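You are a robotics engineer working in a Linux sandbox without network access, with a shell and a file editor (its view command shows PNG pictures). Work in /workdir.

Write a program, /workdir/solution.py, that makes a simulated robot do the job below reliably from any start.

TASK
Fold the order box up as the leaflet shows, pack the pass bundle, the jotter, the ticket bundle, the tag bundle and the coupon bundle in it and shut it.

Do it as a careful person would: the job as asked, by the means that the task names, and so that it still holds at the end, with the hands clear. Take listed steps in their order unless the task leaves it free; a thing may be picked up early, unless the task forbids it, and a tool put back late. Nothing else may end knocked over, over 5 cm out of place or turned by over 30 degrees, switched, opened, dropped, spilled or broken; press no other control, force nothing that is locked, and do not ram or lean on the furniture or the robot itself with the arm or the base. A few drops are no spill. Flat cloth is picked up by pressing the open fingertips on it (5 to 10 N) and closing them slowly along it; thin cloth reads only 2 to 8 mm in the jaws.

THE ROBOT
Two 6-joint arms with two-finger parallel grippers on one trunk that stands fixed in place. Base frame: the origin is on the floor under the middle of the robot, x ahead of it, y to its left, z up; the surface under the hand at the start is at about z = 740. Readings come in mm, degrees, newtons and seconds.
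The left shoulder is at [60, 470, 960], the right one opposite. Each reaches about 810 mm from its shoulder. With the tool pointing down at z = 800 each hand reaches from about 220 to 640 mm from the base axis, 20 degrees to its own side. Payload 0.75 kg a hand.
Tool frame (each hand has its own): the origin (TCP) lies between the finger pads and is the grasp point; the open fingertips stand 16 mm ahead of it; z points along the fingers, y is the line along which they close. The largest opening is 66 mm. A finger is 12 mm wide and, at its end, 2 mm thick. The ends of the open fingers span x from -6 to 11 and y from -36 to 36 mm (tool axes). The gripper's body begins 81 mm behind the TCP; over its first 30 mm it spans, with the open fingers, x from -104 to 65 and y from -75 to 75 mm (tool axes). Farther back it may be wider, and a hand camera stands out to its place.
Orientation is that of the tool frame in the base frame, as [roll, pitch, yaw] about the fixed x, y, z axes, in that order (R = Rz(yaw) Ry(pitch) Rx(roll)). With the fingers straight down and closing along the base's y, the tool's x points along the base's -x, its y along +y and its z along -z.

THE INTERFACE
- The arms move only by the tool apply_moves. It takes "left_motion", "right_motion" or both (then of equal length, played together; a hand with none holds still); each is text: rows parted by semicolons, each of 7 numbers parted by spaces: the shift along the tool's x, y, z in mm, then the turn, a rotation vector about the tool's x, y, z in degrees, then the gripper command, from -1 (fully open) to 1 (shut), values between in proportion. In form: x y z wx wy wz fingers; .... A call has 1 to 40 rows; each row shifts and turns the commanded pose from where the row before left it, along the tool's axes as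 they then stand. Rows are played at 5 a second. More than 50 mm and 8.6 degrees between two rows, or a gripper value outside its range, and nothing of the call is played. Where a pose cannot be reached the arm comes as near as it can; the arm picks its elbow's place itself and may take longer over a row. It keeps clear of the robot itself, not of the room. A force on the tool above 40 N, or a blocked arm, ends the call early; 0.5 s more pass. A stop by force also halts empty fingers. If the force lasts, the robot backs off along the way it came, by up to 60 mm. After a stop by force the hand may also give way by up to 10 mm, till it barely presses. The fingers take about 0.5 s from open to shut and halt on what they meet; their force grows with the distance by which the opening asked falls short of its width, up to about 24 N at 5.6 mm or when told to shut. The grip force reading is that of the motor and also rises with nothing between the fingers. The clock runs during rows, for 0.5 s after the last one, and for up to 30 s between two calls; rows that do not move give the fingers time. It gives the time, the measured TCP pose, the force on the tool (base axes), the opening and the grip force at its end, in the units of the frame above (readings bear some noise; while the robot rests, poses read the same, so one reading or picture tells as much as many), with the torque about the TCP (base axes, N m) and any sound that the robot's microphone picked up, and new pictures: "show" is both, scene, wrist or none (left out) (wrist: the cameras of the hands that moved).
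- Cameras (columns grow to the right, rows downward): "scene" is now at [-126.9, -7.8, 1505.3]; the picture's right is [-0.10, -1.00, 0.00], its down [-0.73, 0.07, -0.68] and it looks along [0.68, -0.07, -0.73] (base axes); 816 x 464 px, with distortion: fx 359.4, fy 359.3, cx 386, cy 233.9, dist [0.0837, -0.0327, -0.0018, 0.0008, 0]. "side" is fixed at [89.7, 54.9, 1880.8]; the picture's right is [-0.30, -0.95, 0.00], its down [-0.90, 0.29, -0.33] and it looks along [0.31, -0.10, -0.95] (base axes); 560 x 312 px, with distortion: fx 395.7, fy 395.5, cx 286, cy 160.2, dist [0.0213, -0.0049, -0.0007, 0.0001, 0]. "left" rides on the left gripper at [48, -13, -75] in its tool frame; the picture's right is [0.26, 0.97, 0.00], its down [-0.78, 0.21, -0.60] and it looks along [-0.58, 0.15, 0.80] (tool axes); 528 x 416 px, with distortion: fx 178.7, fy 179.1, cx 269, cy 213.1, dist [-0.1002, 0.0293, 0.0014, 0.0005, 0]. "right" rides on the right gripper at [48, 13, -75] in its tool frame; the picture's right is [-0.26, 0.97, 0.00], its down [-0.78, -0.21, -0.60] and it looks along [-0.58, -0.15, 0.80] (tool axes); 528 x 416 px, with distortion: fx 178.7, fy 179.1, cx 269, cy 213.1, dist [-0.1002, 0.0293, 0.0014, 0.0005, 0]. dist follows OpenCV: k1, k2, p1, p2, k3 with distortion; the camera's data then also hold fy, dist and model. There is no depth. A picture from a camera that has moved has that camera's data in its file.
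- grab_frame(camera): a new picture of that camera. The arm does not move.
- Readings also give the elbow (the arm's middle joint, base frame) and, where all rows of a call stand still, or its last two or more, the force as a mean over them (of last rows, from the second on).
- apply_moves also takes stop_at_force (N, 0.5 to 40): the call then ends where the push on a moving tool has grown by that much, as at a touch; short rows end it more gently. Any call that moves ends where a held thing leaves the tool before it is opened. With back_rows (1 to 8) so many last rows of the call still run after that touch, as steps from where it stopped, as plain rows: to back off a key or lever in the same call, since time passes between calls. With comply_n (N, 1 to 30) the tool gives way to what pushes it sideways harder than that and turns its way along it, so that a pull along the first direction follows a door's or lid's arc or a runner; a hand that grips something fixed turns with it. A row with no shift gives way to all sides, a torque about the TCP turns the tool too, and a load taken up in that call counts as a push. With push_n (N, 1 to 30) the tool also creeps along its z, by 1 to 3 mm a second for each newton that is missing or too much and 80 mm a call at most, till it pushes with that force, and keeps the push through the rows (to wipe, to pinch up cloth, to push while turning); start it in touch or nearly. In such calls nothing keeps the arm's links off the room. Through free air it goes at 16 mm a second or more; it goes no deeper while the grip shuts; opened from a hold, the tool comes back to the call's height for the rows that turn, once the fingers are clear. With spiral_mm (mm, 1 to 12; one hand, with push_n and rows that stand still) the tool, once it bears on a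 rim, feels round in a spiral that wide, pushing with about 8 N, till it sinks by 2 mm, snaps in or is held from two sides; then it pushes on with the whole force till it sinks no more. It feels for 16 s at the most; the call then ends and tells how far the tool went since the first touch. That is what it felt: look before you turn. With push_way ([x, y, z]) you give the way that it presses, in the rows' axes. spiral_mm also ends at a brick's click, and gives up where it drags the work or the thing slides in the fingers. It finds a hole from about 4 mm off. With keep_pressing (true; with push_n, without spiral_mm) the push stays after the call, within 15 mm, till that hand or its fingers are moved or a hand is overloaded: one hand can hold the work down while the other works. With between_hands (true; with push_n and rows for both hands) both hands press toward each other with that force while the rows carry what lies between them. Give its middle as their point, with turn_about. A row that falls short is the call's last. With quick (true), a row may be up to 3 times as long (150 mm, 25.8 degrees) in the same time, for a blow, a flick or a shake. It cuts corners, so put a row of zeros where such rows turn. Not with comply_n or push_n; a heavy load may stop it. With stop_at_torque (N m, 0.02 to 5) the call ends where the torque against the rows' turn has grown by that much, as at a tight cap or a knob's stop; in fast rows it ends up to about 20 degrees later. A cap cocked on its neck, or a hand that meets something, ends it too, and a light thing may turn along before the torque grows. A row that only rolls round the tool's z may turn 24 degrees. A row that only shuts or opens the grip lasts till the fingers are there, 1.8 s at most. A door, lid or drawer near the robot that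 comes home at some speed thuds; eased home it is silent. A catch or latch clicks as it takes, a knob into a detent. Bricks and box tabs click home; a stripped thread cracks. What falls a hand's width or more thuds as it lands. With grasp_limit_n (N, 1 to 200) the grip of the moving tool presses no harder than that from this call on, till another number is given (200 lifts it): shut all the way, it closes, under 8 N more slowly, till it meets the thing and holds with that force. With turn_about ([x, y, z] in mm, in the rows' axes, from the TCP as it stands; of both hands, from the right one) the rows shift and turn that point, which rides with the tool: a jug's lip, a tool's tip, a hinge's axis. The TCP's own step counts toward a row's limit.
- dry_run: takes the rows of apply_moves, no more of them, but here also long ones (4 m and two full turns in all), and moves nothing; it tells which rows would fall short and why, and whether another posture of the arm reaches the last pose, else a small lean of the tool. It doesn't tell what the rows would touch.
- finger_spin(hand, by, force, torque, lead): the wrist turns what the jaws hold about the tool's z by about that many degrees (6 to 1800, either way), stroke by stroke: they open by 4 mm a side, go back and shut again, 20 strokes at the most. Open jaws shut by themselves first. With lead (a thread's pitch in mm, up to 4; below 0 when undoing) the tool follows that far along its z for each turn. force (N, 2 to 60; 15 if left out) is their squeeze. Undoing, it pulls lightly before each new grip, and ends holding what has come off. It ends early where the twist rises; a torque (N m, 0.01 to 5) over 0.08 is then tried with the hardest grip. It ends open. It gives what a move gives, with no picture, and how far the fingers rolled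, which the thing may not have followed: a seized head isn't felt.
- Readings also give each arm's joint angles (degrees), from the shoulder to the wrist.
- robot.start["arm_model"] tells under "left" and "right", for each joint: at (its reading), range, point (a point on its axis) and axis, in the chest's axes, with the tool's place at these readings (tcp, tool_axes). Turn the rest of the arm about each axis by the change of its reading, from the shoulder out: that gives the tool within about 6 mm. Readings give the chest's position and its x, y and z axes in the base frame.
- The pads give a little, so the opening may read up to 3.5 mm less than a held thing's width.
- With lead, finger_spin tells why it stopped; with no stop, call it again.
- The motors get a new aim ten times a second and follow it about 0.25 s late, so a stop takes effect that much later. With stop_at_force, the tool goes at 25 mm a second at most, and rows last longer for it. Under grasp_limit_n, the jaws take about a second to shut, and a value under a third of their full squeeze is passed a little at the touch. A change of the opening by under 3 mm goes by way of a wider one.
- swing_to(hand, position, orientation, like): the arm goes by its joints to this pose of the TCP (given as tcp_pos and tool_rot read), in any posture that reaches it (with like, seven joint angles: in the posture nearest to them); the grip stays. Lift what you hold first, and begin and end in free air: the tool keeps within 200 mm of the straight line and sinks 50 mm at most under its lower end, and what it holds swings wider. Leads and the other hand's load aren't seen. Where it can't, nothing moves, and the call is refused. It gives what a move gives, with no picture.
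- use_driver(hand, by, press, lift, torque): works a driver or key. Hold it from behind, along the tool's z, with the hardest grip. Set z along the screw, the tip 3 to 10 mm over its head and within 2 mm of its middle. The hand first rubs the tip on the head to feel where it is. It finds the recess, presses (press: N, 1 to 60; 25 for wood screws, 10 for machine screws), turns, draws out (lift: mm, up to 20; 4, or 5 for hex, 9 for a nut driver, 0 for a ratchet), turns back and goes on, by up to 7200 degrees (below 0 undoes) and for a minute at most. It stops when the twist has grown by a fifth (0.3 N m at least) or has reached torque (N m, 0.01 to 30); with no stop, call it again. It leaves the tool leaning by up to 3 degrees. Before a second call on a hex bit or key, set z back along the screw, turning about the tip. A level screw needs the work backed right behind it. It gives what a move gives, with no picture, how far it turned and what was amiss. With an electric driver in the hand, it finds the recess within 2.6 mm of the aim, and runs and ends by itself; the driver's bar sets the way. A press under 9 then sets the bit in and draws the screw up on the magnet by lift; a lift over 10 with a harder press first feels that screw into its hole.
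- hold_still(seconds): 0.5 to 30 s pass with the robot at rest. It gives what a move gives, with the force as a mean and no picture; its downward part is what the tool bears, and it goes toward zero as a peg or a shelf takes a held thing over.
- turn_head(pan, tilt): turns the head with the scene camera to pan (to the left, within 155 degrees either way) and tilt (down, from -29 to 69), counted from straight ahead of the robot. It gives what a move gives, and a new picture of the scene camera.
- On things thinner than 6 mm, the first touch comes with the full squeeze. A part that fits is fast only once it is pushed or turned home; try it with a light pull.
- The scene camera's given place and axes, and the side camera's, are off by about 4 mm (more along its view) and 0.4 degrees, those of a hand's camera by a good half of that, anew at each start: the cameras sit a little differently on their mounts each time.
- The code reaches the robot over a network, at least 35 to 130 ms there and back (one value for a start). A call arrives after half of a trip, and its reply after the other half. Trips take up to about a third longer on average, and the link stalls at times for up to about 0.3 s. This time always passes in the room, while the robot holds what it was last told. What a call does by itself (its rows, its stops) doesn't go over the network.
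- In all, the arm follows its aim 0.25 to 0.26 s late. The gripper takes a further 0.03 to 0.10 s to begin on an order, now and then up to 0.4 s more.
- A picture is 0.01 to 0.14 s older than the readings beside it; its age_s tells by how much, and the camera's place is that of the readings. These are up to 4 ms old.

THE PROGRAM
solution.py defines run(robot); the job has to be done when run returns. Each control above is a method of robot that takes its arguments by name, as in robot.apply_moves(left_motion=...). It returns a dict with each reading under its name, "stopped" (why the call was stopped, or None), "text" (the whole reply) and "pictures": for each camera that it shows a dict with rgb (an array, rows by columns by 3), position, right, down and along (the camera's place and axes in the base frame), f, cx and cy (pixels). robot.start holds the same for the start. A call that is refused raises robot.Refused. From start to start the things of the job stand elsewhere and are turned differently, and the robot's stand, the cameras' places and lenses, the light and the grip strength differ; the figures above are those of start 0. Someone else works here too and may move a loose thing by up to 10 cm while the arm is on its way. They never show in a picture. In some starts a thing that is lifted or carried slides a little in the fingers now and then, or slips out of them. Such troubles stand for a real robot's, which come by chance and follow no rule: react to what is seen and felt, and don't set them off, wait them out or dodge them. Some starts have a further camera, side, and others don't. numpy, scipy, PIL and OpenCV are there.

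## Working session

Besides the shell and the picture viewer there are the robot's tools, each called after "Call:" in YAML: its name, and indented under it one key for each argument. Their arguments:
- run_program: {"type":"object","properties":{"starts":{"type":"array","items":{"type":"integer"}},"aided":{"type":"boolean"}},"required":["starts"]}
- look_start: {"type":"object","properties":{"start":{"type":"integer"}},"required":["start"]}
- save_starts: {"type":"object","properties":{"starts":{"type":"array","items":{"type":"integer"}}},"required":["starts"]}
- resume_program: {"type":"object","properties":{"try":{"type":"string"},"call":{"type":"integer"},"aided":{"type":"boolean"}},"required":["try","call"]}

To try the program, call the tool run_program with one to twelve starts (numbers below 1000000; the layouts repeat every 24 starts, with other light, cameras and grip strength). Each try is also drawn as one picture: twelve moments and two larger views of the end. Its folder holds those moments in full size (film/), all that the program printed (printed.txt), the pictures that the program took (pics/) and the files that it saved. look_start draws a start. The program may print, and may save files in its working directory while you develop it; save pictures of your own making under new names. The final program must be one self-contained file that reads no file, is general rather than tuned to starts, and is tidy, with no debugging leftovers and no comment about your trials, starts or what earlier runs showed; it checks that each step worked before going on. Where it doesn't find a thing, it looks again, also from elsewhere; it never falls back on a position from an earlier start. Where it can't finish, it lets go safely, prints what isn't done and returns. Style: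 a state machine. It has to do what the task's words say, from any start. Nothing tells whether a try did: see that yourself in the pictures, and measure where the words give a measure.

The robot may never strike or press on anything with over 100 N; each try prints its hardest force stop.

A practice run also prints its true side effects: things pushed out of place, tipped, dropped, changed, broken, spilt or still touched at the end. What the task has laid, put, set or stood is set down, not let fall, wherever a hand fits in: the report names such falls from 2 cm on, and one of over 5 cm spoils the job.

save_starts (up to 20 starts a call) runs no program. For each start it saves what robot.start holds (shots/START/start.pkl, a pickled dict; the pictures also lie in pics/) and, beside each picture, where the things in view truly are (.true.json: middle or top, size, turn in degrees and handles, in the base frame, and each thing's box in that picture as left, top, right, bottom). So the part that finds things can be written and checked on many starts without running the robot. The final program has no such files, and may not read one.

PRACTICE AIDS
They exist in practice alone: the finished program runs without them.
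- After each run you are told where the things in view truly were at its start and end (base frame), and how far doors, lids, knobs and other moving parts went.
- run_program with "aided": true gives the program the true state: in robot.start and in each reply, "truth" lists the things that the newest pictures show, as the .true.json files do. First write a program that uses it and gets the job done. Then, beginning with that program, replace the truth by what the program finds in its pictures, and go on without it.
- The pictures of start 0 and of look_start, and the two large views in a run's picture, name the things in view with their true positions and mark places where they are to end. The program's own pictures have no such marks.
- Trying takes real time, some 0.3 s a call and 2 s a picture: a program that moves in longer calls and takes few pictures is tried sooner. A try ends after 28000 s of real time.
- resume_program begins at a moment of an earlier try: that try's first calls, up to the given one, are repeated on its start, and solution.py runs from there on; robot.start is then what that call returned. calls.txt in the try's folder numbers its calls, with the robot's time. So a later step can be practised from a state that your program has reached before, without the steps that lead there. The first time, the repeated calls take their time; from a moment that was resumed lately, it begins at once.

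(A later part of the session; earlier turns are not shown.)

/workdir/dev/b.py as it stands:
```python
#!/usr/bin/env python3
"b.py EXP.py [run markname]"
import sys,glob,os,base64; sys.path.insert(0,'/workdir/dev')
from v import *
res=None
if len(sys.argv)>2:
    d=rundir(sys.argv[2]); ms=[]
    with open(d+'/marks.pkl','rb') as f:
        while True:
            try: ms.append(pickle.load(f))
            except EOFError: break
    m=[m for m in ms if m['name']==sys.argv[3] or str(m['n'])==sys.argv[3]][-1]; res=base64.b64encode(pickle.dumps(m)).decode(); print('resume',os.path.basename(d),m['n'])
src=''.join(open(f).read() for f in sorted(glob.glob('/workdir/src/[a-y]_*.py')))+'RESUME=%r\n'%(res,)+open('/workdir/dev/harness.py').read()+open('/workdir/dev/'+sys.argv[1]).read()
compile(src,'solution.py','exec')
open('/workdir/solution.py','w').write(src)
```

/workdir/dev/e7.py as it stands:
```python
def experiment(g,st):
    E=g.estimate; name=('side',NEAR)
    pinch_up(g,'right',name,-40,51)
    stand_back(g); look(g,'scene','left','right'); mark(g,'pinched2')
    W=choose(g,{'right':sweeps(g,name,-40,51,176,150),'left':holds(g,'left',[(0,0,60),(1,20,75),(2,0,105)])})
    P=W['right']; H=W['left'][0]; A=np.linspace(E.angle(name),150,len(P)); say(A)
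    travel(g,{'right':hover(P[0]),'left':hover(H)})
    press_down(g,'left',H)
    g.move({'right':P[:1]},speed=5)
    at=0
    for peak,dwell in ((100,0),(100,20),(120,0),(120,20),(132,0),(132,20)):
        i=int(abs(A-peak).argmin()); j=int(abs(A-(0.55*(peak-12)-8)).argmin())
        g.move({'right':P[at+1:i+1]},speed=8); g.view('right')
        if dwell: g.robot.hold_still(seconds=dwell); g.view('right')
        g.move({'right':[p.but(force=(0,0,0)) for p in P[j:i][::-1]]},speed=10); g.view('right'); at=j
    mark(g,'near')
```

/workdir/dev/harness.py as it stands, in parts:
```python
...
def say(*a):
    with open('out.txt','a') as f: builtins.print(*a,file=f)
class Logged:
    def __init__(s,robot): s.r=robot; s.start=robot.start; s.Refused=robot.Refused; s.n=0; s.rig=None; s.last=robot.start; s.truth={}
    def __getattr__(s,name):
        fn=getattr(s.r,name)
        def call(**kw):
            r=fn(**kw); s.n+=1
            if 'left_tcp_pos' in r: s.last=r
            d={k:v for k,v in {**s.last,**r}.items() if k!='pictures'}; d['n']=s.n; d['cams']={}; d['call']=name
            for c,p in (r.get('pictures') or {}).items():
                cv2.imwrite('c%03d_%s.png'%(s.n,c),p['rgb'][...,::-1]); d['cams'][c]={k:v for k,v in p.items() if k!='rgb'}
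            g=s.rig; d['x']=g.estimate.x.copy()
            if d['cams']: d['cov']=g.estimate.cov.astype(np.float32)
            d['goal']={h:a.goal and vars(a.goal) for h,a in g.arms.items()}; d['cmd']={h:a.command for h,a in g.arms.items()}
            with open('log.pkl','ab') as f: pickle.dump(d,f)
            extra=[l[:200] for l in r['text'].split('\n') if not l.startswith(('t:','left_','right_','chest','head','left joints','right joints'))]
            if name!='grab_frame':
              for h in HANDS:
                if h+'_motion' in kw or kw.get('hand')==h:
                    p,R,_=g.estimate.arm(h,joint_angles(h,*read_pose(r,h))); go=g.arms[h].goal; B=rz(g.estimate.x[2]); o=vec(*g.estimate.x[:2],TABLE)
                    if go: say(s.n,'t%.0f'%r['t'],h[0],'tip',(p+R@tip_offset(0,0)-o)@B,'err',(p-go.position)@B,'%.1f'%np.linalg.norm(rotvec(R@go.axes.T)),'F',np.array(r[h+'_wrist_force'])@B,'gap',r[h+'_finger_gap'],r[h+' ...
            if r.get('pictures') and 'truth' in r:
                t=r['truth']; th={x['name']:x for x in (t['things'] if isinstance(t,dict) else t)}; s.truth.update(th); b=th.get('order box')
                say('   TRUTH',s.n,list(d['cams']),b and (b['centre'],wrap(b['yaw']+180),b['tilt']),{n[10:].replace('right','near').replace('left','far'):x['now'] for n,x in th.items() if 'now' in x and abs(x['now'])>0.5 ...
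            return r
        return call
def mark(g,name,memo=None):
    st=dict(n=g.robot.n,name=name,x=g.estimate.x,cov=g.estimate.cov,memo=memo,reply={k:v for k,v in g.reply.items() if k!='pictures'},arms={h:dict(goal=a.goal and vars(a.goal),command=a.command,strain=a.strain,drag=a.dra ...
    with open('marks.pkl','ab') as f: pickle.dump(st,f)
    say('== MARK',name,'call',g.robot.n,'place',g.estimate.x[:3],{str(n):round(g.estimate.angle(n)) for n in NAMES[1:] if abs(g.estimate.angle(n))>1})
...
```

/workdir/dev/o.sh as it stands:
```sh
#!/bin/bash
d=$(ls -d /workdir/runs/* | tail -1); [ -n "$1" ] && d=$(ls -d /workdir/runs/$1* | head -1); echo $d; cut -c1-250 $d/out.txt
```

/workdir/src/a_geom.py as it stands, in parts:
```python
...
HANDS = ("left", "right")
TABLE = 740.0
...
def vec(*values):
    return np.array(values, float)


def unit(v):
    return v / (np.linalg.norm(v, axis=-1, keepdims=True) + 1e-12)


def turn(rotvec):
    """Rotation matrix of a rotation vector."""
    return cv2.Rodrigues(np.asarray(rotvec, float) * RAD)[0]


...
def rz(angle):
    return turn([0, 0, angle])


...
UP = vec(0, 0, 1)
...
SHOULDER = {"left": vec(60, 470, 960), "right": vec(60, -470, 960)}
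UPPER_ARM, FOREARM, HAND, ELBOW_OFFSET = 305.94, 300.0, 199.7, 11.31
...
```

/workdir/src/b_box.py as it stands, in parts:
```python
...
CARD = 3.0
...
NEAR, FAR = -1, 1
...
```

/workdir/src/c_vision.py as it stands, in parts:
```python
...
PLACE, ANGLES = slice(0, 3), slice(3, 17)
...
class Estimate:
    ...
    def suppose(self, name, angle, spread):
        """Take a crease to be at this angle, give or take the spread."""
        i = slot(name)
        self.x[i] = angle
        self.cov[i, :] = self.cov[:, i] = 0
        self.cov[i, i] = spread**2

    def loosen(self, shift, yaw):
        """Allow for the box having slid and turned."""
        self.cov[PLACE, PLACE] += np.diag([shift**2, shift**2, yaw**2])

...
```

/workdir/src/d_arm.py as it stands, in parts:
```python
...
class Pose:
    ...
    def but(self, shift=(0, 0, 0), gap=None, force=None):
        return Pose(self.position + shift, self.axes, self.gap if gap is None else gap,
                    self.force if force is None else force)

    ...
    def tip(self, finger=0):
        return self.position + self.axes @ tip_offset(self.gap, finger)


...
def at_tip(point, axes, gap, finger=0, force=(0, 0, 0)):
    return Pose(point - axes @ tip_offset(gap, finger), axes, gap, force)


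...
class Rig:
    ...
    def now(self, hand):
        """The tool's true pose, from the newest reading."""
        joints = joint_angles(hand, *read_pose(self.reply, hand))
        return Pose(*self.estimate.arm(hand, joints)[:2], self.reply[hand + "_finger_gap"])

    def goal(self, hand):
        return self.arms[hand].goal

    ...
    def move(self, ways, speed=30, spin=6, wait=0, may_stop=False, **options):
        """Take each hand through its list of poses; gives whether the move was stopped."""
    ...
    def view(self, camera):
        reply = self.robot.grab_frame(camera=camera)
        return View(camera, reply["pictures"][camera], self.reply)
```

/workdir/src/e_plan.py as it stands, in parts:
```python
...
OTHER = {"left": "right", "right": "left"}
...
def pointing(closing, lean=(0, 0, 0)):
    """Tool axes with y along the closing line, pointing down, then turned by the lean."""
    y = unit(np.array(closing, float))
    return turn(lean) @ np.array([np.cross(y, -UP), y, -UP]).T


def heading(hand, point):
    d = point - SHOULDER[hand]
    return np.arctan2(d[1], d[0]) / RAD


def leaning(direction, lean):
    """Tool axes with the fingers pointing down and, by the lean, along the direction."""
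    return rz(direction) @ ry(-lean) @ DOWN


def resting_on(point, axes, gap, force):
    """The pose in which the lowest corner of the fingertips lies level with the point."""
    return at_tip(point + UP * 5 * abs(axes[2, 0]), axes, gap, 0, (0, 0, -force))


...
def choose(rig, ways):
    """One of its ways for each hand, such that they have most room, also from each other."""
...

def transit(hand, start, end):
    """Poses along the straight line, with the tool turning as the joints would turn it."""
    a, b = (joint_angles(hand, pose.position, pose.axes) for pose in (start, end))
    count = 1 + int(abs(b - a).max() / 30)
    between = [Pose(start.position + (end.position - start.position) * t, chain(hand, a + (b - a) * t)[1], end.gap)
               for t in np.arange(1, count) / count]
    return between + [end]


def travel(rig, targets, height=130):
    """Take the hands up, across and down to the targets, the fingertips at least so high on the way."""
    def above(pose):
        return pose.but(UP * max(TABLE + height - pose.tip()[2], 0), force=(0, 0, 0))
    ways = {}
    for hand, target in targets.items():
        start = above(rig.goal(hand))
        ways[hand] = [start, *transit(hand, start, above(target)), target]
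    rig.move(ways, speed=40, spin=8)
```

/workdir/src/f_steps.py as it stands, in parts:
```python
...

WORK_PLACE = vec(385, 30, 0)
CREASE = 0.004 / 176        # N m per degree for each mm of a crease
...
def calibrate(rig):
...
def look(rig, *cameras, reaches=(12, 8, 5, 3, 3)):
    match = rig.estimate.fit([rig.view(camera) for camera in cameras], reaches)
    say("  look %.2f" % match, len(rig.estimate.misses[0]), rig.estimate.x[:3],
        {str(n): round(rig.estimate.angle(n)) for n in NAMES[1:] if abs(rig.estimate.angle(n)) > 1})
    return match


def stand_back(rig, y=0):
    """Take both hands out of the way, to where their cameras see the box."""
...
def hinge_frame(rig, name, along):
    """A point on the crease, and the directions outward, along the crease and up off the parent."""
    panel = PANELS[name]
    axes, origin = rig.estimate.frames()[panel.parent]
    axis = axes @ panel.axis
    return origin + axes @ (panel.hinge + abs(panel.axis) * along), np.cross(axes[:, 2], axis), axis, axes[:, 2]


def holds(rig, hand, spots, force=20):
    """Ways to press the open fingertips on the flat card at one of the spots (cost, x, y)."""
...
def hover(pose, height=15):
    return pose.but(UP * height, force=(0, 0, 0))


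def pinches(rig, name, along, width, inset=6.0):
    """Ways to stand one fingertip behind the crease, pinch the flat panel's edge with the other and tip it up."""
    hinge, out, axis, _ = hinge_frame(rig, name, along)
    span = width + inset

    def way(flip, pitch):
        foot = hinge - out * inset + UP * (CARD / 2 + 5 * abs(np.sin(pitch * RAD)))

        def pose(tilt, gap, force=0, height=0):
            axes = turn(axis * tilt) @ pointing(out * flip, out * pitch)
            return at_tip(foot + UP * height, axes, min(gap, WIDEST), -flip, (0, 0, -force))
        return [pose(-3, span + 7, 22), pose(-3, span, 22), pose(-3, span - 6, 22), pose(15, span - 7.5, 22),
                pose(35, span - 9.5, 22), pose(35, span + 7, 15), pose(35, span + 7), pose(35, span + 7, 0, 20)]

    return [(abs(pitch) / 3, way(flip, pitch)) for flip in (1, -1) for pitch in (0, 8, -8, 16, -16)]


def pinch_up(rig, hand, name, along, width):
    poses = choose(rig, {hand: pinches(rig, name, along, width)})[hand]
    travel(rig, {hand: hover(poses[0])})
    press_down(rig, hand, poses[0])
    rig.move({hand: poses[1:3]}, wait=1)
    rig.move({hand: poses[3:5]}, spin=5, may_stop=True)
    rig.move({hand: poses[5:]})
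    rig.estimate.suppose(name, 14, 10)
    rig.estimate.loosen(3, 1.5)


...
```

```bash
cd /workdir; sed -i 's/WORK_PLACE = vec(385, 30, 0)/WORK_PLACE = vec(415, 50, 0)/' src/f_steps.py
cat >> src/f_steps.py <<'E'


def slide_box(rig, place, spots=((0, 120), (0, -200)), press=9):
    """Press a fingertip of each hand on the flat card and slide the box over the table to the place."""
    estimate = rig.estimate
    start = estimate.x[PLACE].copy()
    count = 2 + int(max(np.linalg.norm((place - start)[:2]) / 10, abs(place - start)[2] / 2.5))
    places = [start + (place - start) * t for t in np.linspace(0, 1, count)]
    options = {}
    for hand, spot in zip(HANDS, spots):
        points = [vec(*p[:2], TABLE) + rz(p[2]) @ vec(*spot, CARD) for p in places]
        drag = unit(points[-1] - points[0]) * press * 0.6
        options[hand] = []
        for lean in (10, 20, 30, 38):
            poses = [resting_on(point, leaning(heading(hand, np.mean(points, 0)), lean), 0, press) for point in points]
            options[hand].append((lean / 5, poses[:1] + [pose.but(force=pose.force + drag) for pose in poses]))
    ways = choose(rig, options)
    travel(rig, {hand: hover(poses[0]) for hand, poses in ways.items()})
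    rig.move({hand: [hover(poses[0], 0), poses[0]] for hand, poses in ways.items()}, speed=4)
    rig.move({hand: poses[1:] for hand, poses in ways.items()})
    lags = {hand: (poses[-1].position - rig.now(hand).position) * (1, 1, 0) for hand, poses in ways.items()}
    rig.move({hand: [poses[-1].but(lags[hand])] for hand, poses in ways.items()}, speed=4)
    rig.move({hand: [poses[-1].but(force=(0, 0, -press)), hover(poses[-1], 0), hover(poses[-1])]
              for hand, poses in ways.items()})
    estimate.x[PLACE] = place
    estimate.loosen(8, 3)
    stand_back(rig)
    look(rig, "scene", *HANDS, reaches=(16, 10, 5, 3, 3))
E
python3 - <<'E'
s=open('/workdir/dev/e7.py').read()
s=s.replace("    pinch_up(g,'right',name,-40,51)\n","    slide_box(g,WORK_PLACE); mark(g,'placed')\n    pinch_up(g,'right',name,-55,51)\n").replace("name,-40,51,176","name,-55,51,176")
open('/workdir/dev/e7.py','w').write(s)
E
python3 dev/b.py e7.py 14 cal
```

```text
resume 014_start2 25
```

Call:
resume_program:
  try: "runs/014_start2"
  call: 25
  aided: true

```text
start 2: the program ran to its end; ended at 68 s after 14 calls; force stops 1, the hardest at 44 N; side effects: none; picture: runs/023_start2/film.png
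truly, at the start (base frame, mm): order box middle [411.0, 80.0, 741.0], turned -172.0 degrees; pass bundle middle [373.0, 376.0, 748.0], turned -28.0 degrees; order box inside top [411.0, 78.0, 743.0], turned -172.0 degrees; jotter middle [561.0, 384.0, 748.0], turned 42.0 degrees; ticket bundle middle [626.0, -300.0, 748.0], turned -62.0 degrees; tag bundle middle [332.0, -444.0, 748.0], turned 96.0 degrees; coupon bundle middle [509.0, -386.0, 748.0], turned -136.0 degrees; order box right lid wing middle [332.0, -166.0, 741.0], turned to 0.0 degrees (shut 90.0, open 0.0); order box right front ear middle [274.0, 180.0, 741.0], turned to -0.0 degrees (shut 90.0, open 0.0); order box right back ear middle [306.0, -52.0, 741.0], turned to 0.0 degrees (shut 90.0, open 0.0); order box right side middle [289.0, 63.0, 741.0], turned to 0.0 degrees (shut 90.0, open 0.0); order box front wall middle [394.0, 196.0, 741.0], turned to -0.0 degrees (shut 90.0, open 0.0); order box lid middle [442.0, -147.0, 741.0], turned to 0.0 degrees (shut 90.0, open 0.0); order box wall top middle [390.0, 225.0, 741.0], turned to -0.0 degrees (shut 90.0, open 0.0); order box back wall middle [427.0, -36.0, 741.0], turned to -0.0 degrees (shut 90.0, open 0.0); order box inner wall middle [387.0, 253.0, 741.0], turned to -0.0 degrees (shut 90.0, open 0.0)
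truly, at the end (base frame, mm): order box middle [410.0, 59.0, 741.0], turned -177.0 degrees; pass bundle middle [373.0, 376.0, 748.0], turned -28.0 degrees; order box inside top [410.0, 57.0, 743.0], turned -177.0 degrees; jotter middle [561.0, 384.0, 748.0], turned 42.0 degrees; ticket bundle middle [626.0, -300.0, 748.0], turned -62.0 degrees; tag bundle middle [332.0, -444.0, 748.0], turned 96.0 degrees; coupon bundle middle [509.0, -386.0, 748.0], turned -136.0 degrees; order box right side middle [289.0, 53.0, 748.0], turned to 14.5 degrees (shut 90.0, open 0.0); order box right back ear middle [295.0, -64.0, 748.0], turned to 0.2 degrees (shut 90.0, open 0.0); order box back wall middle [416.0, -58.0, 742.0], turned to 0.0 degrees (shut 90.0, open 0.0); order box right lid wing middle [309.0, -179.0, 742.0], turned to 0.3 degrees (shut 90.0, open 0.0); order box right front ear middle [284.0, 170.0, 748.0], turned to 0.2 degrees (shut 90.0, open 0.0); order box wall top middle [403.0, 205.0, 742.0], turned to 0.2 degrees (shut 90.0, open 0.0); order box inner wall middle [402.0, 233.0, 743.0], turned to -0.1 degrees (shut 90.0, open 0.0); order box front wall middle [405.0, 176.0, 742.0], turned to 0.8 degrees (shut 90.0, open 0.0); order box lid middle [421.0, -170.0, 742.0], turned to -0.1 degrees (shut 90.0, open 0.0)
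truly, parts that move: order box right lid wing turns from 90 (shut) to 0 (open) degrees: 0 at the start, 0 to 0.3 on the way, 0.3 at the end; order box right front ear turns from 90 (shut) to 0 (open) degrees: -0 at the start, -0 to 0.3 on the way, 0.2 at the end; order box right back ear turns from 90 (shut) to 0 (open) degrees: 0 at the start, 0 to 0.2 on the way, 0.2 at the end; order box right side turns from 90 (shut) to 0 (open) degrees: 0 at the start, 0 to 40 on the way, 14.5 at the end; order box front wall turns from 90 (shut) to 0 (open) degrees: -0 at the start, -0 to 0.8 on the way, 0.8 at the end; order box lid turns from 90 (shut) to 0 (open) degrees: 0 at the start, -0.4 to 0.1 on the way, -0.1 at the end; order box wall top turns from 90 (shut) to 0 (open) degrees: -0 at the start, -0 to 0.4 on the way, 0.2 at the end; order box back wall turns from 90 (shut) to 0 (open) degrees: -0 at the start, -0.1 to 0.4 on the way, 0 at the end
```

```bash
cd /workdir; dev/o.sh | cut -c1-170
```

```text
/workdir/runs/023_start2
  choose [ 18.  18. 150.]
26 t51 l tip [ -1.7 119.1  21.1] err [-1.8 -0.8  2.2] 0.3 F [ 1.3 -1.9  1.1] gap 0.0 24.4  
26 t51 r tip [  -2.5 -201.2   18.7] err [-2.5 -1.2 -0.2] 0.2 F [ 1.3 -0.4  1. ] gap 0.0 25.3  
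27 t53 l tip [ -2.4 120.4   4.2] err [-2.4  0.4  0.3] 0.2 F [ 0.6  0.3 11.3] gap 0.0 24.6  
27 t53 r tip [  -3.6 -202.2    3.6] err [-3.5 -2.1 -0.3] 0.6 F [-3.9 -2.6 13.3] gap 0.0 25.8  
28 t54 l tip [15.8 90.1  4.4] err [-1.7 -1.8  0.5] 0.8 F [-4.9  6.3  8.1] gap 0.0 24.3  
28 t54 r tip [ -25.4 -227.6    3.7] err [-1.1 -2.2 -0.2] 0.6 F [6.9 5.6 9.6] gap 0.0 25.8  
29 t55 l tip [16.  89.7  4.4] err [-3.2 -3.8  0.5] 0.9 F [-2.7  2.9  7.2] gap 0.0 24.1  
29 t55 r tip [ -25.6 -227.9    3.6] err [-2.4 -4.6 -0.3] 0.7 F [ 1.5  1.3 11.7] gap 0.0 25.4  
30 t56 l tip [17.1 92.9 19.5] err [-0.3  0.9  0.6] 0.3 F [-0.4  0.9 -4.4] gap 0.0 24.5  
30 t56 r tip [ -24.1 -225.    17.4] err [ 0.   0.3 -1.5] 0.2 F [ 0.5  1.5 -2.7] gap 0.0 25.8  
31 t59 l tip [-54.4 144.4 170.2] err [ 0.4 -0.1  0.7] 0.2 F [ 4.7 -3.3 -0.4] gap 65.9 0.1  
31 t59 r tip [ -46.5 -150.9  168.2] err [-1.2 -0.2 -1.4] 0.3 F [ 4.3  4.9 -0.8] gap 65.7 0.1  
   TRUTH 32 ['scene'] ([414.0, 57.0, 742.0], 3.0, 0) {}
   TRUTH 33 ['left'] ([414.0, 57.0, 742.0], 3.0, 0) {}
   TRUTH 34 ['right'] ([414.0, 57.0, 742.0], 3.0, 0) {}
  look 0.96 561 [413.4  53.6   2.5] {}
== MARK placed call 34 place [413.4  53.6   2.5] {}
  choose {'right': 15}
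35 t61 r tip [-124.1  -55.9   18.1] err [-1.6 -0.8  0.4] 0.3 F [0.2 1.3 1.9] gap 65.7 0.0  
36 t64 r tip [-125.2  -57.     2.5] err [-2.6 -1.9 -0.2] 0.5 F [ 2.2  1.5 32.8] gap 65.5 0.0  
37 t65 r tip [-125.9  -57.1    2.5] err [-9.7 -2.  -0.5] 1.2 F [ -9.  -12.1  29.5] gap 54.4 10.0  
38 t68 r tip [-119.2  -55.4   18.8] err [-9.2 -0.2  0.8] 1.5 F [ -9.6 -11.4  27.7] gap 50.2 10.1  
39 t68 r tip [-122.2  -54.6   22.4] err [ -5.2   0.7 -20.6] 1.8 F [-4.6 -3.5  1.1] gap 56.7 0.1 stopped in row 2 (right hand): the force on the tool passed its limit at 4
Traceback (most recent call last):
  File "solution.py", line 942, in run
    try: experiment(g,st)
         ~~~~~~~~~~^^^^^^
  File "solution.py", line 952, in experiment
    pinch_up(g,'right',name,-55,51)
    ~~~~~~~~^^^^^^^^^^^^^^^^^^^^^^^
  File "solution.py", line 847, in pinch_up
    rig.move({hand: poses[5:]})
    ~~~~~~~~^^^^^^^^^^^^^^^^^^^
  File "solution.py", line 629, in move
    raise Trouble("a move was cut short: %s" % (reply["stopped"] or "out of reach"))
<run_path>.Trouble: a move was cut short: stopped in row 2 (right hand): the force on the tool passed its limit at 44 N (the readings are from after the stop); the comman
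```

```bash
cd /workdir; python3 - <<'E'
s=open('/workdir/src/f_steps.py').read()
a=s.index("        return [pose(-3, span + 7, 22)"); b=s.index("    return [(abs(pitch) / 3")
s=s[:a]+'''        return [pose(-2.6, span + 5, 15), pose(-2.6, span, 15).but(out * 1.2), pose(-2.6, span - 6, 15).but(out * 4),
                pose(15, span - 7.5, 15).but(out * 3), pose(35, span - 9.5, 15).but(out * 3),
                pose(35, span + 7, 5), pose(35, span + 7, 0, 20)]

'''+s[b:]
open('/workdir/src/f_steps.py','w').write(s)
s=open('/workdir/dev/e7.py').read()
s=s.replace("    slide_box(g,WORK_PLACE); mark(g,'placed')\n","")
open('/workdir/dev/e7.py','w').write(s)
E
python3 dev/b.py e7.py 23 placed
```

```text
resume 023_start2 34
```

Call:
resume_program:
  try: "runs/023_start2"
  call: 34
  aided: true

```text
start 2: the program ran to its end; ended at 173 s after 42 calls; force stops 0; side effects: order box is still touched; order box front is still touched; picture: runs/024_start2/film.png
truly, at the start (base frame, mm): order box middle [411.0, 80.0, 741.0], turned -172.0 degrees; pass bundle middle [373.0, 376.0, 748.0], turned -28.0 degrees; order box inside top [411.0, 78.0, 743.0], turned -172.0 degrees; jotter middle [561.0, 384.0, 748.0], turned 42.0 degrees; ticket bundle middle [626.0, -300.0, 748.0], turned -62.0 degrees; tag bundle middle [332.0, -444.0, 748.0], turned 96.0 degrees; coupon bundle middle [509.0, -386.0, 748.0], turned -136.0 degrees; order box right lid wing middle [332.0, -166.0, 741.0], turned to 0.0 degrees (shut 90.0, open 0.0); order box right front ear middle [274.0, 180.0, 741.0], turned to -0.0 degrees (shut 90.0, open 0.0); order box right back ear middle [306.0, -52.0, 741.0], turned to 0.0 degrees (shut 90.0, open 0.0);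 order box right side middle [289.0, 63.0, 741.0], turned to 0.0 degrees (shut 90.0, open 0.0); order box front wall middle [394.0, 196.0, 741.0], turned to -0.0 degrees (shut 90.0, open 0.0); order box lid middle [442.0, -147.0, 741.0], turned to 0.0 degrees (shut 90.0, open 0.0); order box wall top middle [390.0, 225.0, 741.0], turned to -0.0 degrees (shut 90.0, open 0.0); order box back wall middle [427.0, -36.0, 741.0], turned to -0.0 degrees (shut 90.0, open 0.0); order box inner wall middle [387.0, 253.0, 741.0], turned to -0.0 degrees (shut 90.0, open 0.0)
truly, at the end (base frame, mm): order box middle [418.0, 61.0, 741.0], turned -176.0 degrees; pass bundle middle [373.0, 376.0, 748.0], turned -28.0 degrees; order box inside top [418.0, 59.0, 743.0], turned -176.0 degrees; jotter middle [561.0, 384.0, 748.0], turned 42.0 degrees; ticket bundle middle [626.0, -300.0, 748.0], turned -62.0 degrees; tag bundle middle [332.0, -444.0, 748.0], turned 96.0 degrees; coupon bundle middle [509.0, -386.0, 748.0], turned -136.0 degrees; order box front wall middle [409.0, 178.0, 741.0], turned to 0.0 degrees (shut 90.0, open 0.0); order box right side middle [317.0, 54.0, 767.0], turned to 81.2 degrees (shut 90.0, open 0.0); order box right back ear middle [326.0, -63.0, 767.0], turned to -1.0 degrees (shut 90.0, open 0.0); order box wall top middle [407.0, 207.0, 742.0], turned to 0.2 degrees (shut 90.0, open 0.0); order box inner wall middle [404.0, 235.0, 742.0], turned to -0.1 degrees (shut 90.0, open 0.0); order box left front ear middle [530.0, 188.0, 742.0], turned to 0.2 degrees (shut 90.0, open 0.0); order box back wall middle [426.0, -56.0, 742.0], turned to 0.0 degrees (shut 90.0, open 0.0); order box right front ear middle [308.0, 171.0, 767.0], turned to -1.0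 degrees (shut 90.0, open 0.0); order box left side middle [539.0, 70.0, 742.0], turned to 0.0 degrees (shut 90.0, open 0.0)
truly, parts that move: order box right lid wing turns from 90 (shut) to 0 (open) degrees: 0 at the start, 0 to 0.3 on the way, 0.3 at the end; order box right front ear turns from 90 (shut) to 0 (open) degrees: -0 at the start, -4 to 0.2 on the way, -1 at the end; order box right back ear turns from 90 (shut) to 0 (open) degrees: 0 at the start, -4 to 0.1 on the way, -1 at the end; order box right side turns from 90 (shut) to 0 (open) degrees: 0 at the start, 0 to 136.5 on the way, 81.2 at the end; order box front wall turns from 90 (shut) to 0 (open) degrees: -0 at the start, -0 to 0.6 on the way, 0 at the end; order box lid turns from 90 (shut) to 0 (open) degrees: 0 at the start, -0.2 to 0.1 on the way, -0.2 at the end; order box wall top turns from 90 (shut) to 0 (open) degrees: -0 at the start, -0 to 0.4 on the way, 0.2 at the end; order box back wall turns from 90 (shut) to 0 (open) degrees: -0 at the start, -0.5 to 0.2 on the way, 0 at the end
```

```bash
cd /workdir; dev/o.sh | cut -c1-150
```

```text
/workdir/runs/024_start2
  choose {'right': 15}
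35 t61 r tip [-122.3  -56.1   18.1] err [-0.8 -1.1  0.1] 0.2 F [ 1.  -0.   1.2] gap 62.8 0.1  
36 t63 r tip [-122.9  -56.6    2.4] err [-1.4 -1.6 -0.6] 0.2 F [ 1.  -1.1 15.6] gap 62.6 0.0  
37 t65 r tip [-121.8  -57.5    2.7] err [-1.8 -2.3 -0.5] 0.8 F [-1.4 -2.3 16.5] gap 54.6 10.1  
38 t67 r tip [-115.   -56.4   17.6] err [-2.1 -1.3 -0.4] 0.3 F [-3.8 -4.1 17. ] gap 46.0 0.0  
39 t69 r tip [-119.2  -54.1   41.5] err [-2.4  0.9 -1.3] 0.4 F [ 5.6  6.4 -3.3] gap 63.4 0.0  
40 t71 l tip [-51.1 147.7 170. ] err [0.3 0.8 0.5] 0.2 F [ 3.5 -4.9 -0.5] gap 65.9 0.1  
40 t71 r tip [ -47.1 -147.6  167. ] err [ 1.6  1.1 -2.5] 0.3 F [ 4.8  3.9 -1.5] gap 63.4 0.1  
   TRUTH 41 ['scene'] ([415.0, 58.0, 741.0], 3.0, 0) {'front wall': 0.6, 'near side': 9.5}
   TRUTH 42 ['left'] ([415.0, 58.0, 741.0], 3.0, 0) {'front wall': 0.6, 'near side': 9.5}
   TRUTH 43 ['right'] ([415.0, 58.0, 741.0], 3.0, 0) {'front wall': 0.6, 'near side': 9.5}
  look 0.96 560 [414.3  54.7   2.4] {"('side', -1)": 6}
== MARK pinched2 call 43 place [414.3  54.7   2.4] {"('side', -1)": 6}
  choose [19.  20.  27.7]
[  5.8  13.8  21.8  29.8  37.8  45.8  53.8  61.9  69.9  77.9  85.9  93.9 101.9 109.9 117.9 126.  134.  142.  150. ]
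44 t78 l tip [19.9 75.4 20.4] err [-0.1  0.4  0.7] 0.2 F [ 0.5 -0.   1.4] gap 39.9 0.1  
44 t78 r tip [-119.7  -55.8   15.5] err [ 0.6 -0.8 -1. ] 0.3 F [0.5 0.4 1.1] gap 63.4 0.1  
45 t80 l tip [19.5 75.9  5.7] err [-0.5  0.9  0.9] 0.2 F [ 7.7 -6.  17.9] gap 39.9 0.1  
46 t82 r tip [-121.6  -56.     2.7] err [-1.2 -0.9  1.2] 0.5 F [-1.1 -1.8  8.1] gap 65.7 0.1  
47 t85 r tip [-55.8 -54.   43.7] err [2.8 0.8 2.4] 0.8 F [-8.3 -4.6  3.2] gap 65.9 0.2  
   TRUTH 48 ['right'] ([417.0, 60.0, 741.0], 4.0, 0) {'near side': 98.5}
49 t87 r tip [-108.5  -56.    14.7] err [-0.6 -1.  -1. ] 0.2 F [ 0.6 -0.3  1.8] gap 65.9 0.1  
   TRUTH 50 ['right'] ([417.0, 60.0, 741.0], 4.0, 0) {'near side': 47.9}
51 t89 r tip [-52.9 -61.7  36.8] err [ 5.8 -6.5 -4.4] 0.8 F [-10.3  -9.8   0.6] gap 65.9 0.6  
   TRUTH 52 ['right'] ([417.0, 60.0, 742.0], 4.0, 0) {'near side': 104.3}
   TRUTH 54 ['right'] ([417.0, 60.0, 742.0], 4.0, 0) {'near side': 106.9}
55 t112 r tip [-109.1  -53.9   16.9] err [-1.2  1.2  1.2] 0.2 F [-0.1  1.4  1.6] gap 65.9 0.0  
   TRUTH 56 ['right'] ([417.0, 60.0, 742.0], 4.0, 0) {'near side': 62.5}
57 t115 r tip [-42.4 -60.9  34.2] err [ 4.9 -5.8 -3.9] 0.6 F [-10.2  -8.    0.3] gap 65.9 0.1  
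   TRUTH 58 ['right'] ([417.0, 60.0, 742.0], 4.0, 0) {'near side': 119.6}
59 t117 r tip [-99.5 -54.7  26.7] err [-0.8  0.4 -0.8] 0.3 F [ 5.2  6.7 -3. ] gap 65.9 0.1  
   TRUTH 60 ['right'] ([417.0, 60.0, 741.0], 4.0, 0) {'near side': 65.1}
61 t119 r tip [-41.  -62.5  35.1] err [ 6.2 -7.5 -3. ] 0.5 F [-9.  -7.5  1.2] gap 65.9 0.2  
   TRUTH 62 ['right'] ([417.0, 60.0, 742.0], 4.0, 0) {'near side': 121.1}
   TRUTH 64 ['right'] ([418.0, 61.0, 741.0], 4.0, 0) {'near side': 124.2}
65 t142 r tip [-100.   -54.9   26.6] err [-1.4  0.2 -0.9] 0.4 F [ 4.4  7.5 -3.1] gap 65.9 0.1  
   TRUTH 66 ['right'] ([418.0, 61.0, 741.0], 4.0, 0) {'near side': 73.4}
67 t145 r tip [-33.2 -59.9  30. ] err [ 4.1 -4.8 -1.7] 0.6 F [-10.1  -7.6   4.6] gap 65.9 0.1  
   TRUTH 68 ['right'] ([418.0, 61.0, 741.0], 4.0, 0) {'near side': 134.4}
69 t147 r tip [-94.1 -53.9  31.2] err [-1.3  1.2 -1.1] 0.5 F [ 4.1  7.2 -2.6] gap 65.9 0.0  
   TRUTH 70 ['right'] ([417.0, 61.0, 741.0], 4.0, 0) {'near side': 75.5, 'near front ear': -0.6}
71 t150 r tip [-31.8 -61.   30.3] err [ 5.5 -5.9 -1.5] 0.5 F [-9.7 -8.4  5.3] gap 65.9 0.0  
   TRUTH 72 ['right'] ([417.0, 61.0, 741.0], 4.0, 0) {'near back ear': -1.2, 'near side': 135.1, 'near front ear': -1.3}
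   TRUTH 74 ['right'] ([418.0, 61.0, 741.0], 4.0, 0) {'near back ear': -4.0, 'near side': 136.5, 'near front ear': -4.0}
75 t173 r tip [-95.  -55.   30.9] err [-2.3  0.1 -1.3] 0.4 F [ 4.5  7.4 -3.5] gap 65.9 0.1  
   TRUTH 76 ['right'] ([418.0, 61.0, 741.0], 4.0, 0) {'near side': 81.2, 'near back ear': -1.0, 'near front ear': -1.0}
== MARK near call 76 place [414.3  54.7   2.4] {"('side', -1)": 6}
```

```bash
cd /workdir; cat >> src/f_steps.py <<'E'


def lifts(rig, name, along, width, follow=0.0, squeeze=9):
    """Ways to push a finger's pad against a flat panel's edge and tip the panel up by it."""
    hinge, out, axis, up = hinge_frame(rig, name, along)

    def way(flip, pitch):
        def pose(angle, force):
            axes = turn(axis * (follow * angle - 9)) @ pointing(out * flip, out * pitch)
            radial, inward = (turn(axis * angle) @ v for v in (out, up))
            point = hinge + radial * width - inward * CARD / 2 + UP * 5 * abs(axes[2, 0])
            return at_tip(point, axes, 40, flip, inward * force[1] - radial * force[0])
        first = pose(0, (0, -3))
        return [first.but(out * 6), pose(0, (squeeze + 2, -2)), pose(0, (squeeze, 0)),
                *[pose(angle, (squeeze, 1.5)) for angle in (10, 20, 30, 38)], pose(38, (0, 0)).but(out * 14)]

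    return [(abs(pitch) / 3, way(flip, pitch)) for flip in (1, -1) for pitch in (0, 8, -8, 16, -16)]
E
cat > dev/e8.py <<'E'
def experiment(g,st):
    E=g.estimate
    for name,hand,al,w,spots,fo in ((('side',NEAR),'right',-55,51,[(0,0,60),(1,20,75),(2,0,105)],0),(('side',FAR),'left',55,51,[(0,0,-60),(1,-20,-75),(2,0,-105)],1),
          (('wing',NEAR),'right',-260,43.4,[(0,0,-155),(2,0,-120)],1),(('wing',FAR),'right',-260,43.4,[(0,0,-155),(2,0,-120)],0),('flap','right',0,43.3,[(0,0,-155),(2,0,-120)],0),('inner','left',0,49.2,[(0,0,0)],1)):
        o=OTHER[hand]
        W=choose(g,{hand:lifts(g,name,al,w,fo),o:holds(g,o,spots)}); P=W[hand]; H=W[o][0]
        travel(g,{hand:hover(P[0]),o:hover(H)})
        g.move({hand:[hover(P[0],0),P[0]],o:[hover(H,0),H]},speed=4)
        g.move({hand:P[1:3]},speed=3)
        g.move({hand:P[3:5]},speed=4); g.view(hand)
        g.move({hand:P[5:7]},speed=4); g.view(hand)
        g.move({hand:P[7:]}); g.move({o:[hover(H)]}); E.suppose(name,14,10); E.loosen(3,1.5); stand_back(g); look(g,'scene',hand)
E
python3 dev/b.py e8.py 23 placed
```

```text
resume 023_start2 34
```

Call:
resume_program:
  try: "runs/023_start2"
  call: 34
  aided: true

```text
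start 2: the program ran to its end; ended at 122 s after 36 calls; force stops 0; side effects: none; picture: runs/025_start2/film.png
truly, at the start (base frame, mm): order box middle [411.0, 80.0, 741.0], turned -172.0 degrees; pass bundle middle [373.0, 376.0, 748.0], turned -28.0 degrees; order box inside top [411.0, 78.0, 743.0], turned -172.0 degrees; jotter middle [561.0, 384.0, 748.0], turned 42.0 degrees; ticket bundle middle [626.0, -300.0, 748.0], turned -62.0 degrees; tag bundle middle [332.0, -444.0, 748.0], turned 96.0 degrees; coupon bundle middle [509.0, -386.0, 748.0], turned -136.0 degrees; order box right lid wing middle [332.0, -166.0, 741.0], turned to 0.0 degrees (shut 90.0, open 0.0); order box right front ear middle [274.0, 180.0, 741.0], turned to -0.0 degrees (shut 90.0, open 0.0); order box right back ear middle [306.0, -52.0, 741.0], turned to 0.0 degrees (shut 90.0, open 0.0); order box right side middle [289.0, 63.0, 741.0], turned to 0.0 degrees (shut 90.0, open 0.0); order box front wall middle [394.0, 196.0, 741.0], turned to -0.0 degrees (shut 90.0, open 0.0); order box lid middle [442.0, -147.0, 741.0], turned to 0.0 degrees (shut 90.0, open 0.0); order box wall top middle [390.0, 225.0, 741.0], turned to -0.0 degrees (shut 90.0, open 0.0); order box back wall middle [427.0, -36.0, 741.0], turned to -0.0 degrees (shut 90.0, open 0.0); order box inner wall middle [387.0, 253.0, 741.0], turned to -0.0 degrees (shut 90.0, open 0.0)
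truly, at the end (base frame, mm): order box middle [411.0, 65.0, 742.0], turned -172.0 degrees; pass bundle middle [373.0, 376.0, 748.0], turned -28.0 degrees; order box inside top [411.0, 63.0, 743.0], turned -172.0 degrees; jotter middle [561.0, 384.0, 748.0], turned 42.0 degrees; ticket bundle middle [626.0, -300.0, 748.0], turned -62.0 degrees; tag bundle middle [332.0, -444.0, 748.0], turned 96.0 degrees; coupon bundle middle [509.0, -386.0, 748.0], turned -136.0 degrees; order box wall top middle [390.0, 210.0, 742.0], turned to 0.3 degrees (shut 90.0, open 0.0); order box inner wall middle [386.0, 238.0, 742.0], turned to -0.0 degrees (shut 90.0, open 0.0); order box front wall middle [394.0, 181.0, 742.0], turned to 0.0 degrees (shut 90.0, open 0.0); order box back wall middle [428.0, -51.0, 742.0], turned to -0.0 degrees (shut 90.0, open 0.0); order box right back ear middle [307.0, -68.0, 742.0], turned to 0.1 degrees (shut 90.0, open 0.0); order box right front ear middle [273.0, 164.0, 742.0], turned to 0.2 degrees (shut 90.0, open 0.0); order box lid middle [444.0, -162.0, 741.0], turned to 0.0 degrees (shut 90.0, open 0.0); order box right lid wing middle [333.0, -181.0, 742.0], turned to 0.2 degrees (shut 90.0, open 0.0); order box left front ear middle [514.0, 199.0, 746.0], turned to 0.1 degrees (shut 90.0, open 0.0)
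truly, parts that move: order box right lid wing turns from 90 (shut) to 0 (open) degrees: 0 at the start, 0 to 13.9 on the way, 0.2 at the end; order box right front ear turns from 90 (shut) to 0 (open) degrees: -0 at the start, -0 to 0.2 on the way, 0.2 at the end; order box right back ear turns from 90 (shut) to 0 (open) degrees: 0 at the start, 0 to 0.2 on the way, 0.1 at the end; order box right side turns from 90 (shut) to 0 (open) degrees: 0 at the start, 0 to 1.8 on the way, 0.1 at the end; order box front wall turns from 90 (shut) to 0 (open) degrees: -0 at the start, -0 to 0.2 on the way, 0 at the end; order box lid turns from 90 (shut) to 0 (open) degrees: 0 at the start, -0.3 to 1.2 on the way, 0 at the end; order box wall top turns from 90 (shut) to 0 (open) degrees: -0 at the start, -0 to 0.4 on the way, 0.3 at the end; order box back wall turns from 90 (shut) to 0 (open) degrees: -0 at the start, -0.1 to 0.3 on the way, -0 at the end
```

```bash
cd /workdir; dev/o.sh | cut -c1-170 | grep -v "gap 6[45]\|gap 39.9"
```

```text
/workdir/runs/025_start2
  choose [20.  -2.8 47.2]
35 t65 l tip [ 1.8 61.  20.2] err [1.8 0.9 0.5] 0.2 F [ 0.4 -0.8  0.9] gap 39.7 0.0  
35 t65 r tip [-134.3  -57.7   17.8] err [-0.6 -2.7 -0.3] 0.4 F [1.  0.2 1.1] gap 39.7 0.1  
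36 t67 l tip [ 0.9 60.9  5. ] err [0.8 0.9 0.3] 0.2 F [ 8.9 -7.9 18.4] gap 39.5 0.0  
37 t68 r tip [-115.6  -61.9    5. ] err [12.2 -6.8  1.9] 0.4 F [-9.8 -9.1  0.4] gap 40.9 4.3  
38 t70 r tip [-85.2 -75.8  20.1] err [ 39.7 -20.6  -0.6] 4.0 F [ 1.2 -0.5 -3.6] gap 39.7 0.1  
   TRUTH 39 ['right'] ([422.0, 63.0, 741.0], 6.0, 0) {}
40 t71 r tip [-86.3 -76.   28.3] err [ 31.3 -20.7  -6.5] 3.7 F [ 0.1 -0.  -4.8] gap 39.7 0.1  
   TRUTH 41 ['right'] ([422.0, 63.0, 741.0], 6.0, 0) {}
42 t72 r tip [-133.4  -54.8   31.7] err [-1.5  0.2 -3.1] 0.3 F [ 3.5  8.  -3.1] gap 39.7 0.0  
43 t74 l tip [-1.  60.  18.6] err [-0.9 -0.  -1. ] 0.4 F [-0.4  0.6 -3.7] gap 39.7 0.1  
   TRUTH 45 ['scene'] ([418.0, 65.0, 742.0], 6.0, 0) {}
   TRUTH 46 ['right'] ([418.0, 65.0, 742.0], 6.0, 0) {}
  look 0.99 375 [417.3  61.    5.6] {}
  choose [ 1.  20.  41.1]
47 t86 r tip [ -0.1 -61.4  18.8] err [-0.1 -1.3 -1. ] 0.2 F [ 0.2 -0.4  2.6] gap 39.7 0.1  
48 t88 l tip [132.8  55.7   5.8] err [-0.8  0.7  1.3] 0.4 F [-2.1  3.   9.2] gap 39.5 0.0  
48 t88 r tip [ -0.7 -60.9   4.3] err [-0.7 -0.8 -0.4] 0.1 F [ 7.   6.5 21.2] gap 39.7 0.1  
49 t89 l tip [125.5  54.6   5.8] err [-2.1 -0.6  1.4] 0.6 F [ 9.8 -0.1 -2.8] gap 40.9 3.2  
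50 t91 l tip [120.7  56.3  10.5] err [-4.4  1.1 -4.5] 1.1 F [14.8 -2.2 -2.4] gap 41.4 4.5  
   TRUTH 51 ['left'] ([415.0, 64.0, 741.0], 7.0, 0) {'far side': 13.3}
52 t92 l tip [116.2  56.4  18.7] err [-3.8  1.3 -4.4] 1.2 F [13.3 -3.4 -0.7] gap 41.4 3.9  
   TRUTH 53 ['left'] ([415.0, 64.0, 741.0], 7.0, 0) {'far side': 30.9}
55 t94 r tip [ -2.  -60.2  18.5] err [-1.9 -0.2 -1.2] 0.3 F [ 1.2  0.9 -3.6] gap 39.7 0.0  
   TRUTH 57 ['scene'] ([414.0, 62.0, 741.0], 7.0, 0) {}
   TRUTH 58 ['left'] ([414.0, 62.0, 741.0], 7.0, 0) {}
  look 0.97 403 [412.6  58.8   6.6] {"('side', 1)": 10}
  choose [16.4 20.  48.9]
59 t107 l tip [   0.7 -154.9   20.2] err [ 0.7  0.1 -0.9] 0.2 F [-1.7  5.3  2.6] gap 40.3 0.1  
59 t107 r tip [-122.8 -260.4   17. ] err [-1.3 -0.3 -1.1] 0.3 F [1.1 1.1 1.1] gap 40.3 0.0  
60 t110 l tip [  -0.3 -154.1    6.4] err [-0.4  0.9  0.4] 0.3 F [  7.  -11.2  19.8] gap 40.1 0.0  
60 t110 r tip [-122.8 -260.6    3. ] err [-1.4 -0.6 -0.1] 0.3 F [-2.1 -2.9 19. ] gap 40.5 0.7  
61 t111 r tip [-112.3 -261.4    3.5] err [ 3.  -1.5  0.3] 0.6 F [-11.4  -3.    3.5] gap 41.8 4.4  
62 t112 r tip [-109.5 -262.     9.4] err [ 3.8 -2.  -1.7] 0.4 F [-12.3  -3.1   1.2] gap 41.6 4.0  
   TRUTH 63 ['right'] ([411.0, 64.0, 741.0], 8.0, 0) {'far side': 9.4}
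64 t114 r tip [ -94.9 -269.7   16.3] err [ 14.  -10.   -0.8] 2.5 F [-5.4 -1.8  2. ] gap 40.3 0.1  
   TRUTH 65 ['right'] ([411.0, 64.0, 741.0], 8.0, 0) {'far side': 9.4}
66 t114 r tip [-123.3 -260.1   16.8] err [ 0.2 -0.1 -0.6] 0.2 F [ 5.7  2.8 -2.2] gap 40.3 0.0  
67 t116 l tip [  -0.6 -154.4   19.9] err [-0.6  0.6 -1.1] 0.3 F [ 0.4  0.2 -3.5] gap 40.3 0.0  
   TRUTH 69 ['scene'] ([411.0, 65.0, 742.0], 8.0, 0) {}
   TRUTH 70 ['right'] ([411.0, 65.0, 742.0], 8.0, 0) {}
  look 0.99 374 [410.1  61.6   7.8] {"('side', 1)": 10}
  choose [ 17.3 -22.1  70.9]
Traceback (most recent call last):
  File "solution.py", line 960, in run
    try: experiment(g,st)
         ~~~~~~~~~~^^^^^^
  File "solution.py", line 973, in experiment
    travel(g,{hand:hover(P[0]),o:hover(H)})
    ~~~~~~^^^^^^^^^^^^^^^^^^^^^^^^^^^^^^^^^
  File "solution.py", line 741, in travel
    rig.move(ways, speed=40, spin=8)
    ~~~~~~~~^^^^^^^^^^^^^^^^^^^^^^^^
  File "solution.py", line 613, in move
    raise Trouble("a pose is out of the %s hand's reach" % hand)
<run_path>.Trouble: a pose is out of the right hand's reach
```

```bash
cd /workdir; python3 - <<'E'
s=open('/workdir/src/f_steps.py').read()
s=s[:s.index("\n\ndef lifts(")]
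a=s.index("        return [pose(-2.6, span + 5"); b=s.index("    return [(abs(pitch) / 3")
s=s[:a]+'''        return [pose(-2.2, span + 5, 19), pose(-2.2, span - 7, 19).but(out * 3), pose(36, span - 7, 19).but(out * 1.5),
                pose(36, span + 7, 5), pose(36, span + 7, 0, 20)]

'''+s[b:]
s=s.replace('''    rig.move({hand: poses[1:3]}, wait=1)
    rig.move({hand: poses[3:5]}, spin=5, may_stop=True)
    rig.move({hand: poses[5:]})
''','''    rig.move({hand: poses[1:2]}, wait=1)
    rig.move({hand: poses[2:3]}, may_stop=True)
    rig.move({hand: poses[3:]})
''')
open('/workdir/src/f_steps.py','w').write(s)
s=open('/workdir/src/e_plan.py').read()
s=s.replace('''    def above(pose):
        return pose.but(UP * max(TABLE + height - pose.tip()[2], 0), force=(0, 0, 0))
    ways = {}
    for hand, target in targets.items():
        start = above(rig.goal(hand))
        ways[hand] = [start, *transit(hand, start, above(target)), target]
''','''    def above(hand, pose):
        return within_reach(hand, pose.but(UP * max(TABLE + height - pose.tip()[2], 0), force=(0, 0, 0)))
    ways = {}
    for hand, target in targets.items():
        start = above(hand, rig.goal(hand))
        ways[hand] = [start, *transit(hand, start, above(hand, target)), target]
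''')
s=s.replace('''def transit(hand''','''def within_reach(hand, pose):
    """The pose, drawn toward the shoulder if the arm would have to stretch for it."""
    wrist = pose.position - pose.axes[:, 2] * HAND - SHOULDER[hand]
    return pose.but(-unit(wrist * (1, 1, 0)) * max(np.linalg.norm(wrist) - 590, 0))


def transit(hand''')
s=s.replace("    return between + [end]","    return [within_reach(hand, pose) for pose in between] + [end]")
open('/workdir/src/e_plan.py','w').write(s)
s=open('/workdir/src/f_steps.py').read()
s=s.replace("            if False: pass","")
open('/workdir/src/f_steps.py','w').write(s)
s=open('/workdir/dev/harness.py').read()
s=s.replace("if name!='grab_frame':","if name!='grab_frame' and (VERBOSE or r['stopped']):").replace("if r.get('pictures') and 'truth' in r:","if r.get('pictures') and 'truth' in r and (VERBOSE or 'scene' in r['pictures']):").replace("class Logged:","VERBOSE=True\nclass Logged:")
open('/workdir/dev/harness.py','w').write(s)
E
cat > dev/e8.py <<'E'
VERBOSE=False
def experiment(g,st):
    E=g.estimate
    if not st:
        calibrate(g); mark(g,'cal')
    for i in range(3):
        if np.linalg.norm(E.x[:2]-WORK_PLACE[:2])<8 and abs(E.x[2])<2: break
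        slide_box(g,WORK_PLACE)
    mark(g,'placed')
    for name,hand,al,w in ((('side',NEAR),'right',-55,51.1),(('side',FAR),'left',55,51.1),(('wing',NEAR),'right',-245,43.4),(('wing',FAR),'right',-245,43.4),('flap','right',0,43.3),('top','left',0,55.9)):
        pinch_up(g,hand,name,al,w); say(name,'gap',g.robot.last[hand+'_finger_gap'])
        if name=='top': E.suppose('inner',7,6)
        stand_back(g,0 if name[0]=='side' or name=='top' else -120); look(g,'scene',hand)
E
python3 dev/b.py e8.py 23 placed
```

```text
resume 023_start2 34
```

Call:
resume_program:
  try: "runs/023_start2"
  call: 34
  aided: true

```text
start 2: the program ran to its end; ended at 159 s after 57 calls; force stops 0; side effects: none; picture: runs/026_start2/film.png
truly, at the start (base frame, mm): order box middle [411.0, 80.0, 741.0], turned -172.0 degrees; pass bundle middle [373.0, 376.0, 748.0], turned -28.0 degrees; order box inside top [411.0, 78.0, 743.0], turned -172.0 degrees; jotter middle [561.0, 384.0, 748.0], turned 42.0 degrees; ticket bundle middle [626.0, -300.0, 748.0], turned -62.0 degrees; tag bundle middle [332.0, -444.0, 748.0], turned 96.0 degrees; coupon bundle middle [509.0, -386.0, 748.0], turned -136.0 degrees; order box right lid wing middle [332.0, -166.0, 741.0], turned to 0.0 degrees (shut 90.0, open 0.0); order box right front ear middle [274.0, 180.0, 741.0], turned to -0.0 degrees (shut 90.0, open 0.0); order box right back ear middle [306.0, -52.0, 741.0], turned to 0.0 degrees (shut 90.0, open 0.0); order box right side middle [289.0, 63.0, 741.0], turned to 0.0 degrees (shut 90.0, open 0.0); order box front wall middle [394.0, 196.0, 741.0], turned to -0.0 degrees (shut 90.0, open 0.0); order box lid middle [442.0, -147.0, 741.0], turned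 to 0.0 degrees (shut 90.0, open 0.0); order box wall top middle [390.0, 225.0, 741.0], turned to -0.0 degrees (shut 90.0, open 0.0); order box back wall middle [427.0, -36.0, 741.0], turned to -0.0 degrees (shut 90.0, open 0.0); order box inner wall middle [387.0, 253.0, 741.0], turned to -0.0 degrees (shut 90.0, open 0.0)
truly, at the end (base frame, mm): order box middle [414.0, 58.0, 742.0], turned -179.0 degrees; pass bundle middle [373.0, 376.0, 748.0], turned -28.0 degrees; order box inside top [414.0, 57.0, 743.0], turned -179.0 degrees; jotter middle [561.0, 384.0, 748.0], turned 42.0 degrees; ticket bundle middle [626.0, -300.0, 748.0], turned -62.0 degrees; tag bundle middle [332.0, -444.0, 748.0], turned 96.0 degrees; coupon bundle middle [509.0, -386.0, 748.0], turned -136.0 degrees; order box inner wall middle [411.0, 233.0, 745.0], turned to -1.4 degrees (shut 90.0, open 0.0); order box right front ear middle [291.0, 174.0, 748.0], turned to 0.2 degrees (shut 90.0, open 0.0); order box back wall middle [415.0, -59.0, 742.0], turned to 0.0 degrees (shut 90.0, open 0.0); order box wall top middle [411.0, 205.0, 742.0], turned to 7.1 degrees (shut 90.0, open 0.0); order box right back ear middle [294.0, -60.0, 748.0], turned to 0.4 degrees (shut 90.0, open 0.0); order box front wall middle [412.0, 176.0, 742.0], turned to -0.0 degrees (shut 90.0, open 0.0); order box lid middle [417.0, -171.0, 741.0], turned to 0.0 degrees (shut 90.0, open 0.0); order box right lid wing middle [306.0, -176.0, 745.0], turned to 10.2 degrees (shut 90.0, open 0.0); order box right side middle [292.0, 56.0, 748.0], turned to 15.0 degrees (shut 90.0, open 0.0)
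truly, parts that move: order box right lid wing turns from 90 (shut) to 0 (open) degrees: 0 at the start, 0 to 10.2 on the way, 10.2 at the end; order box right front ear turns from 90 (shut) to 0 (open) degrees: -0 at the start, -0 to 0.4 on the way, 0.2 at the end; order box right back ear turns from 90 (shut) to 0 (open) degrees: 0 at the start, 0 to 0.4 on the way, 0.4 at the end; order box right side turns from 90 (shut) to 0 (open) degrees: 0 at the start, 0 to 41.5 on the way, 15 at the end; order box front wall turns from 90 (shut) to 0 (open) degrees: -0 at the start, -0.1 to 0.8 on the way, -0 at the end; order box lid turns from 90 (shut) to 0 (open) degrees: 0 at the start, -0.2 to 0.3 on the way, 0 at the end; order box wall top turns from 90 (shut) to 0 (open) degrees: -0 at the start, -0 to 27.9 on the way, 7.1 at the end; order box back wall turns from 90 (shut) to 0 (open) degrees: -0 at the start, -0.3 to 0.2 on the way, 0 at the end
```

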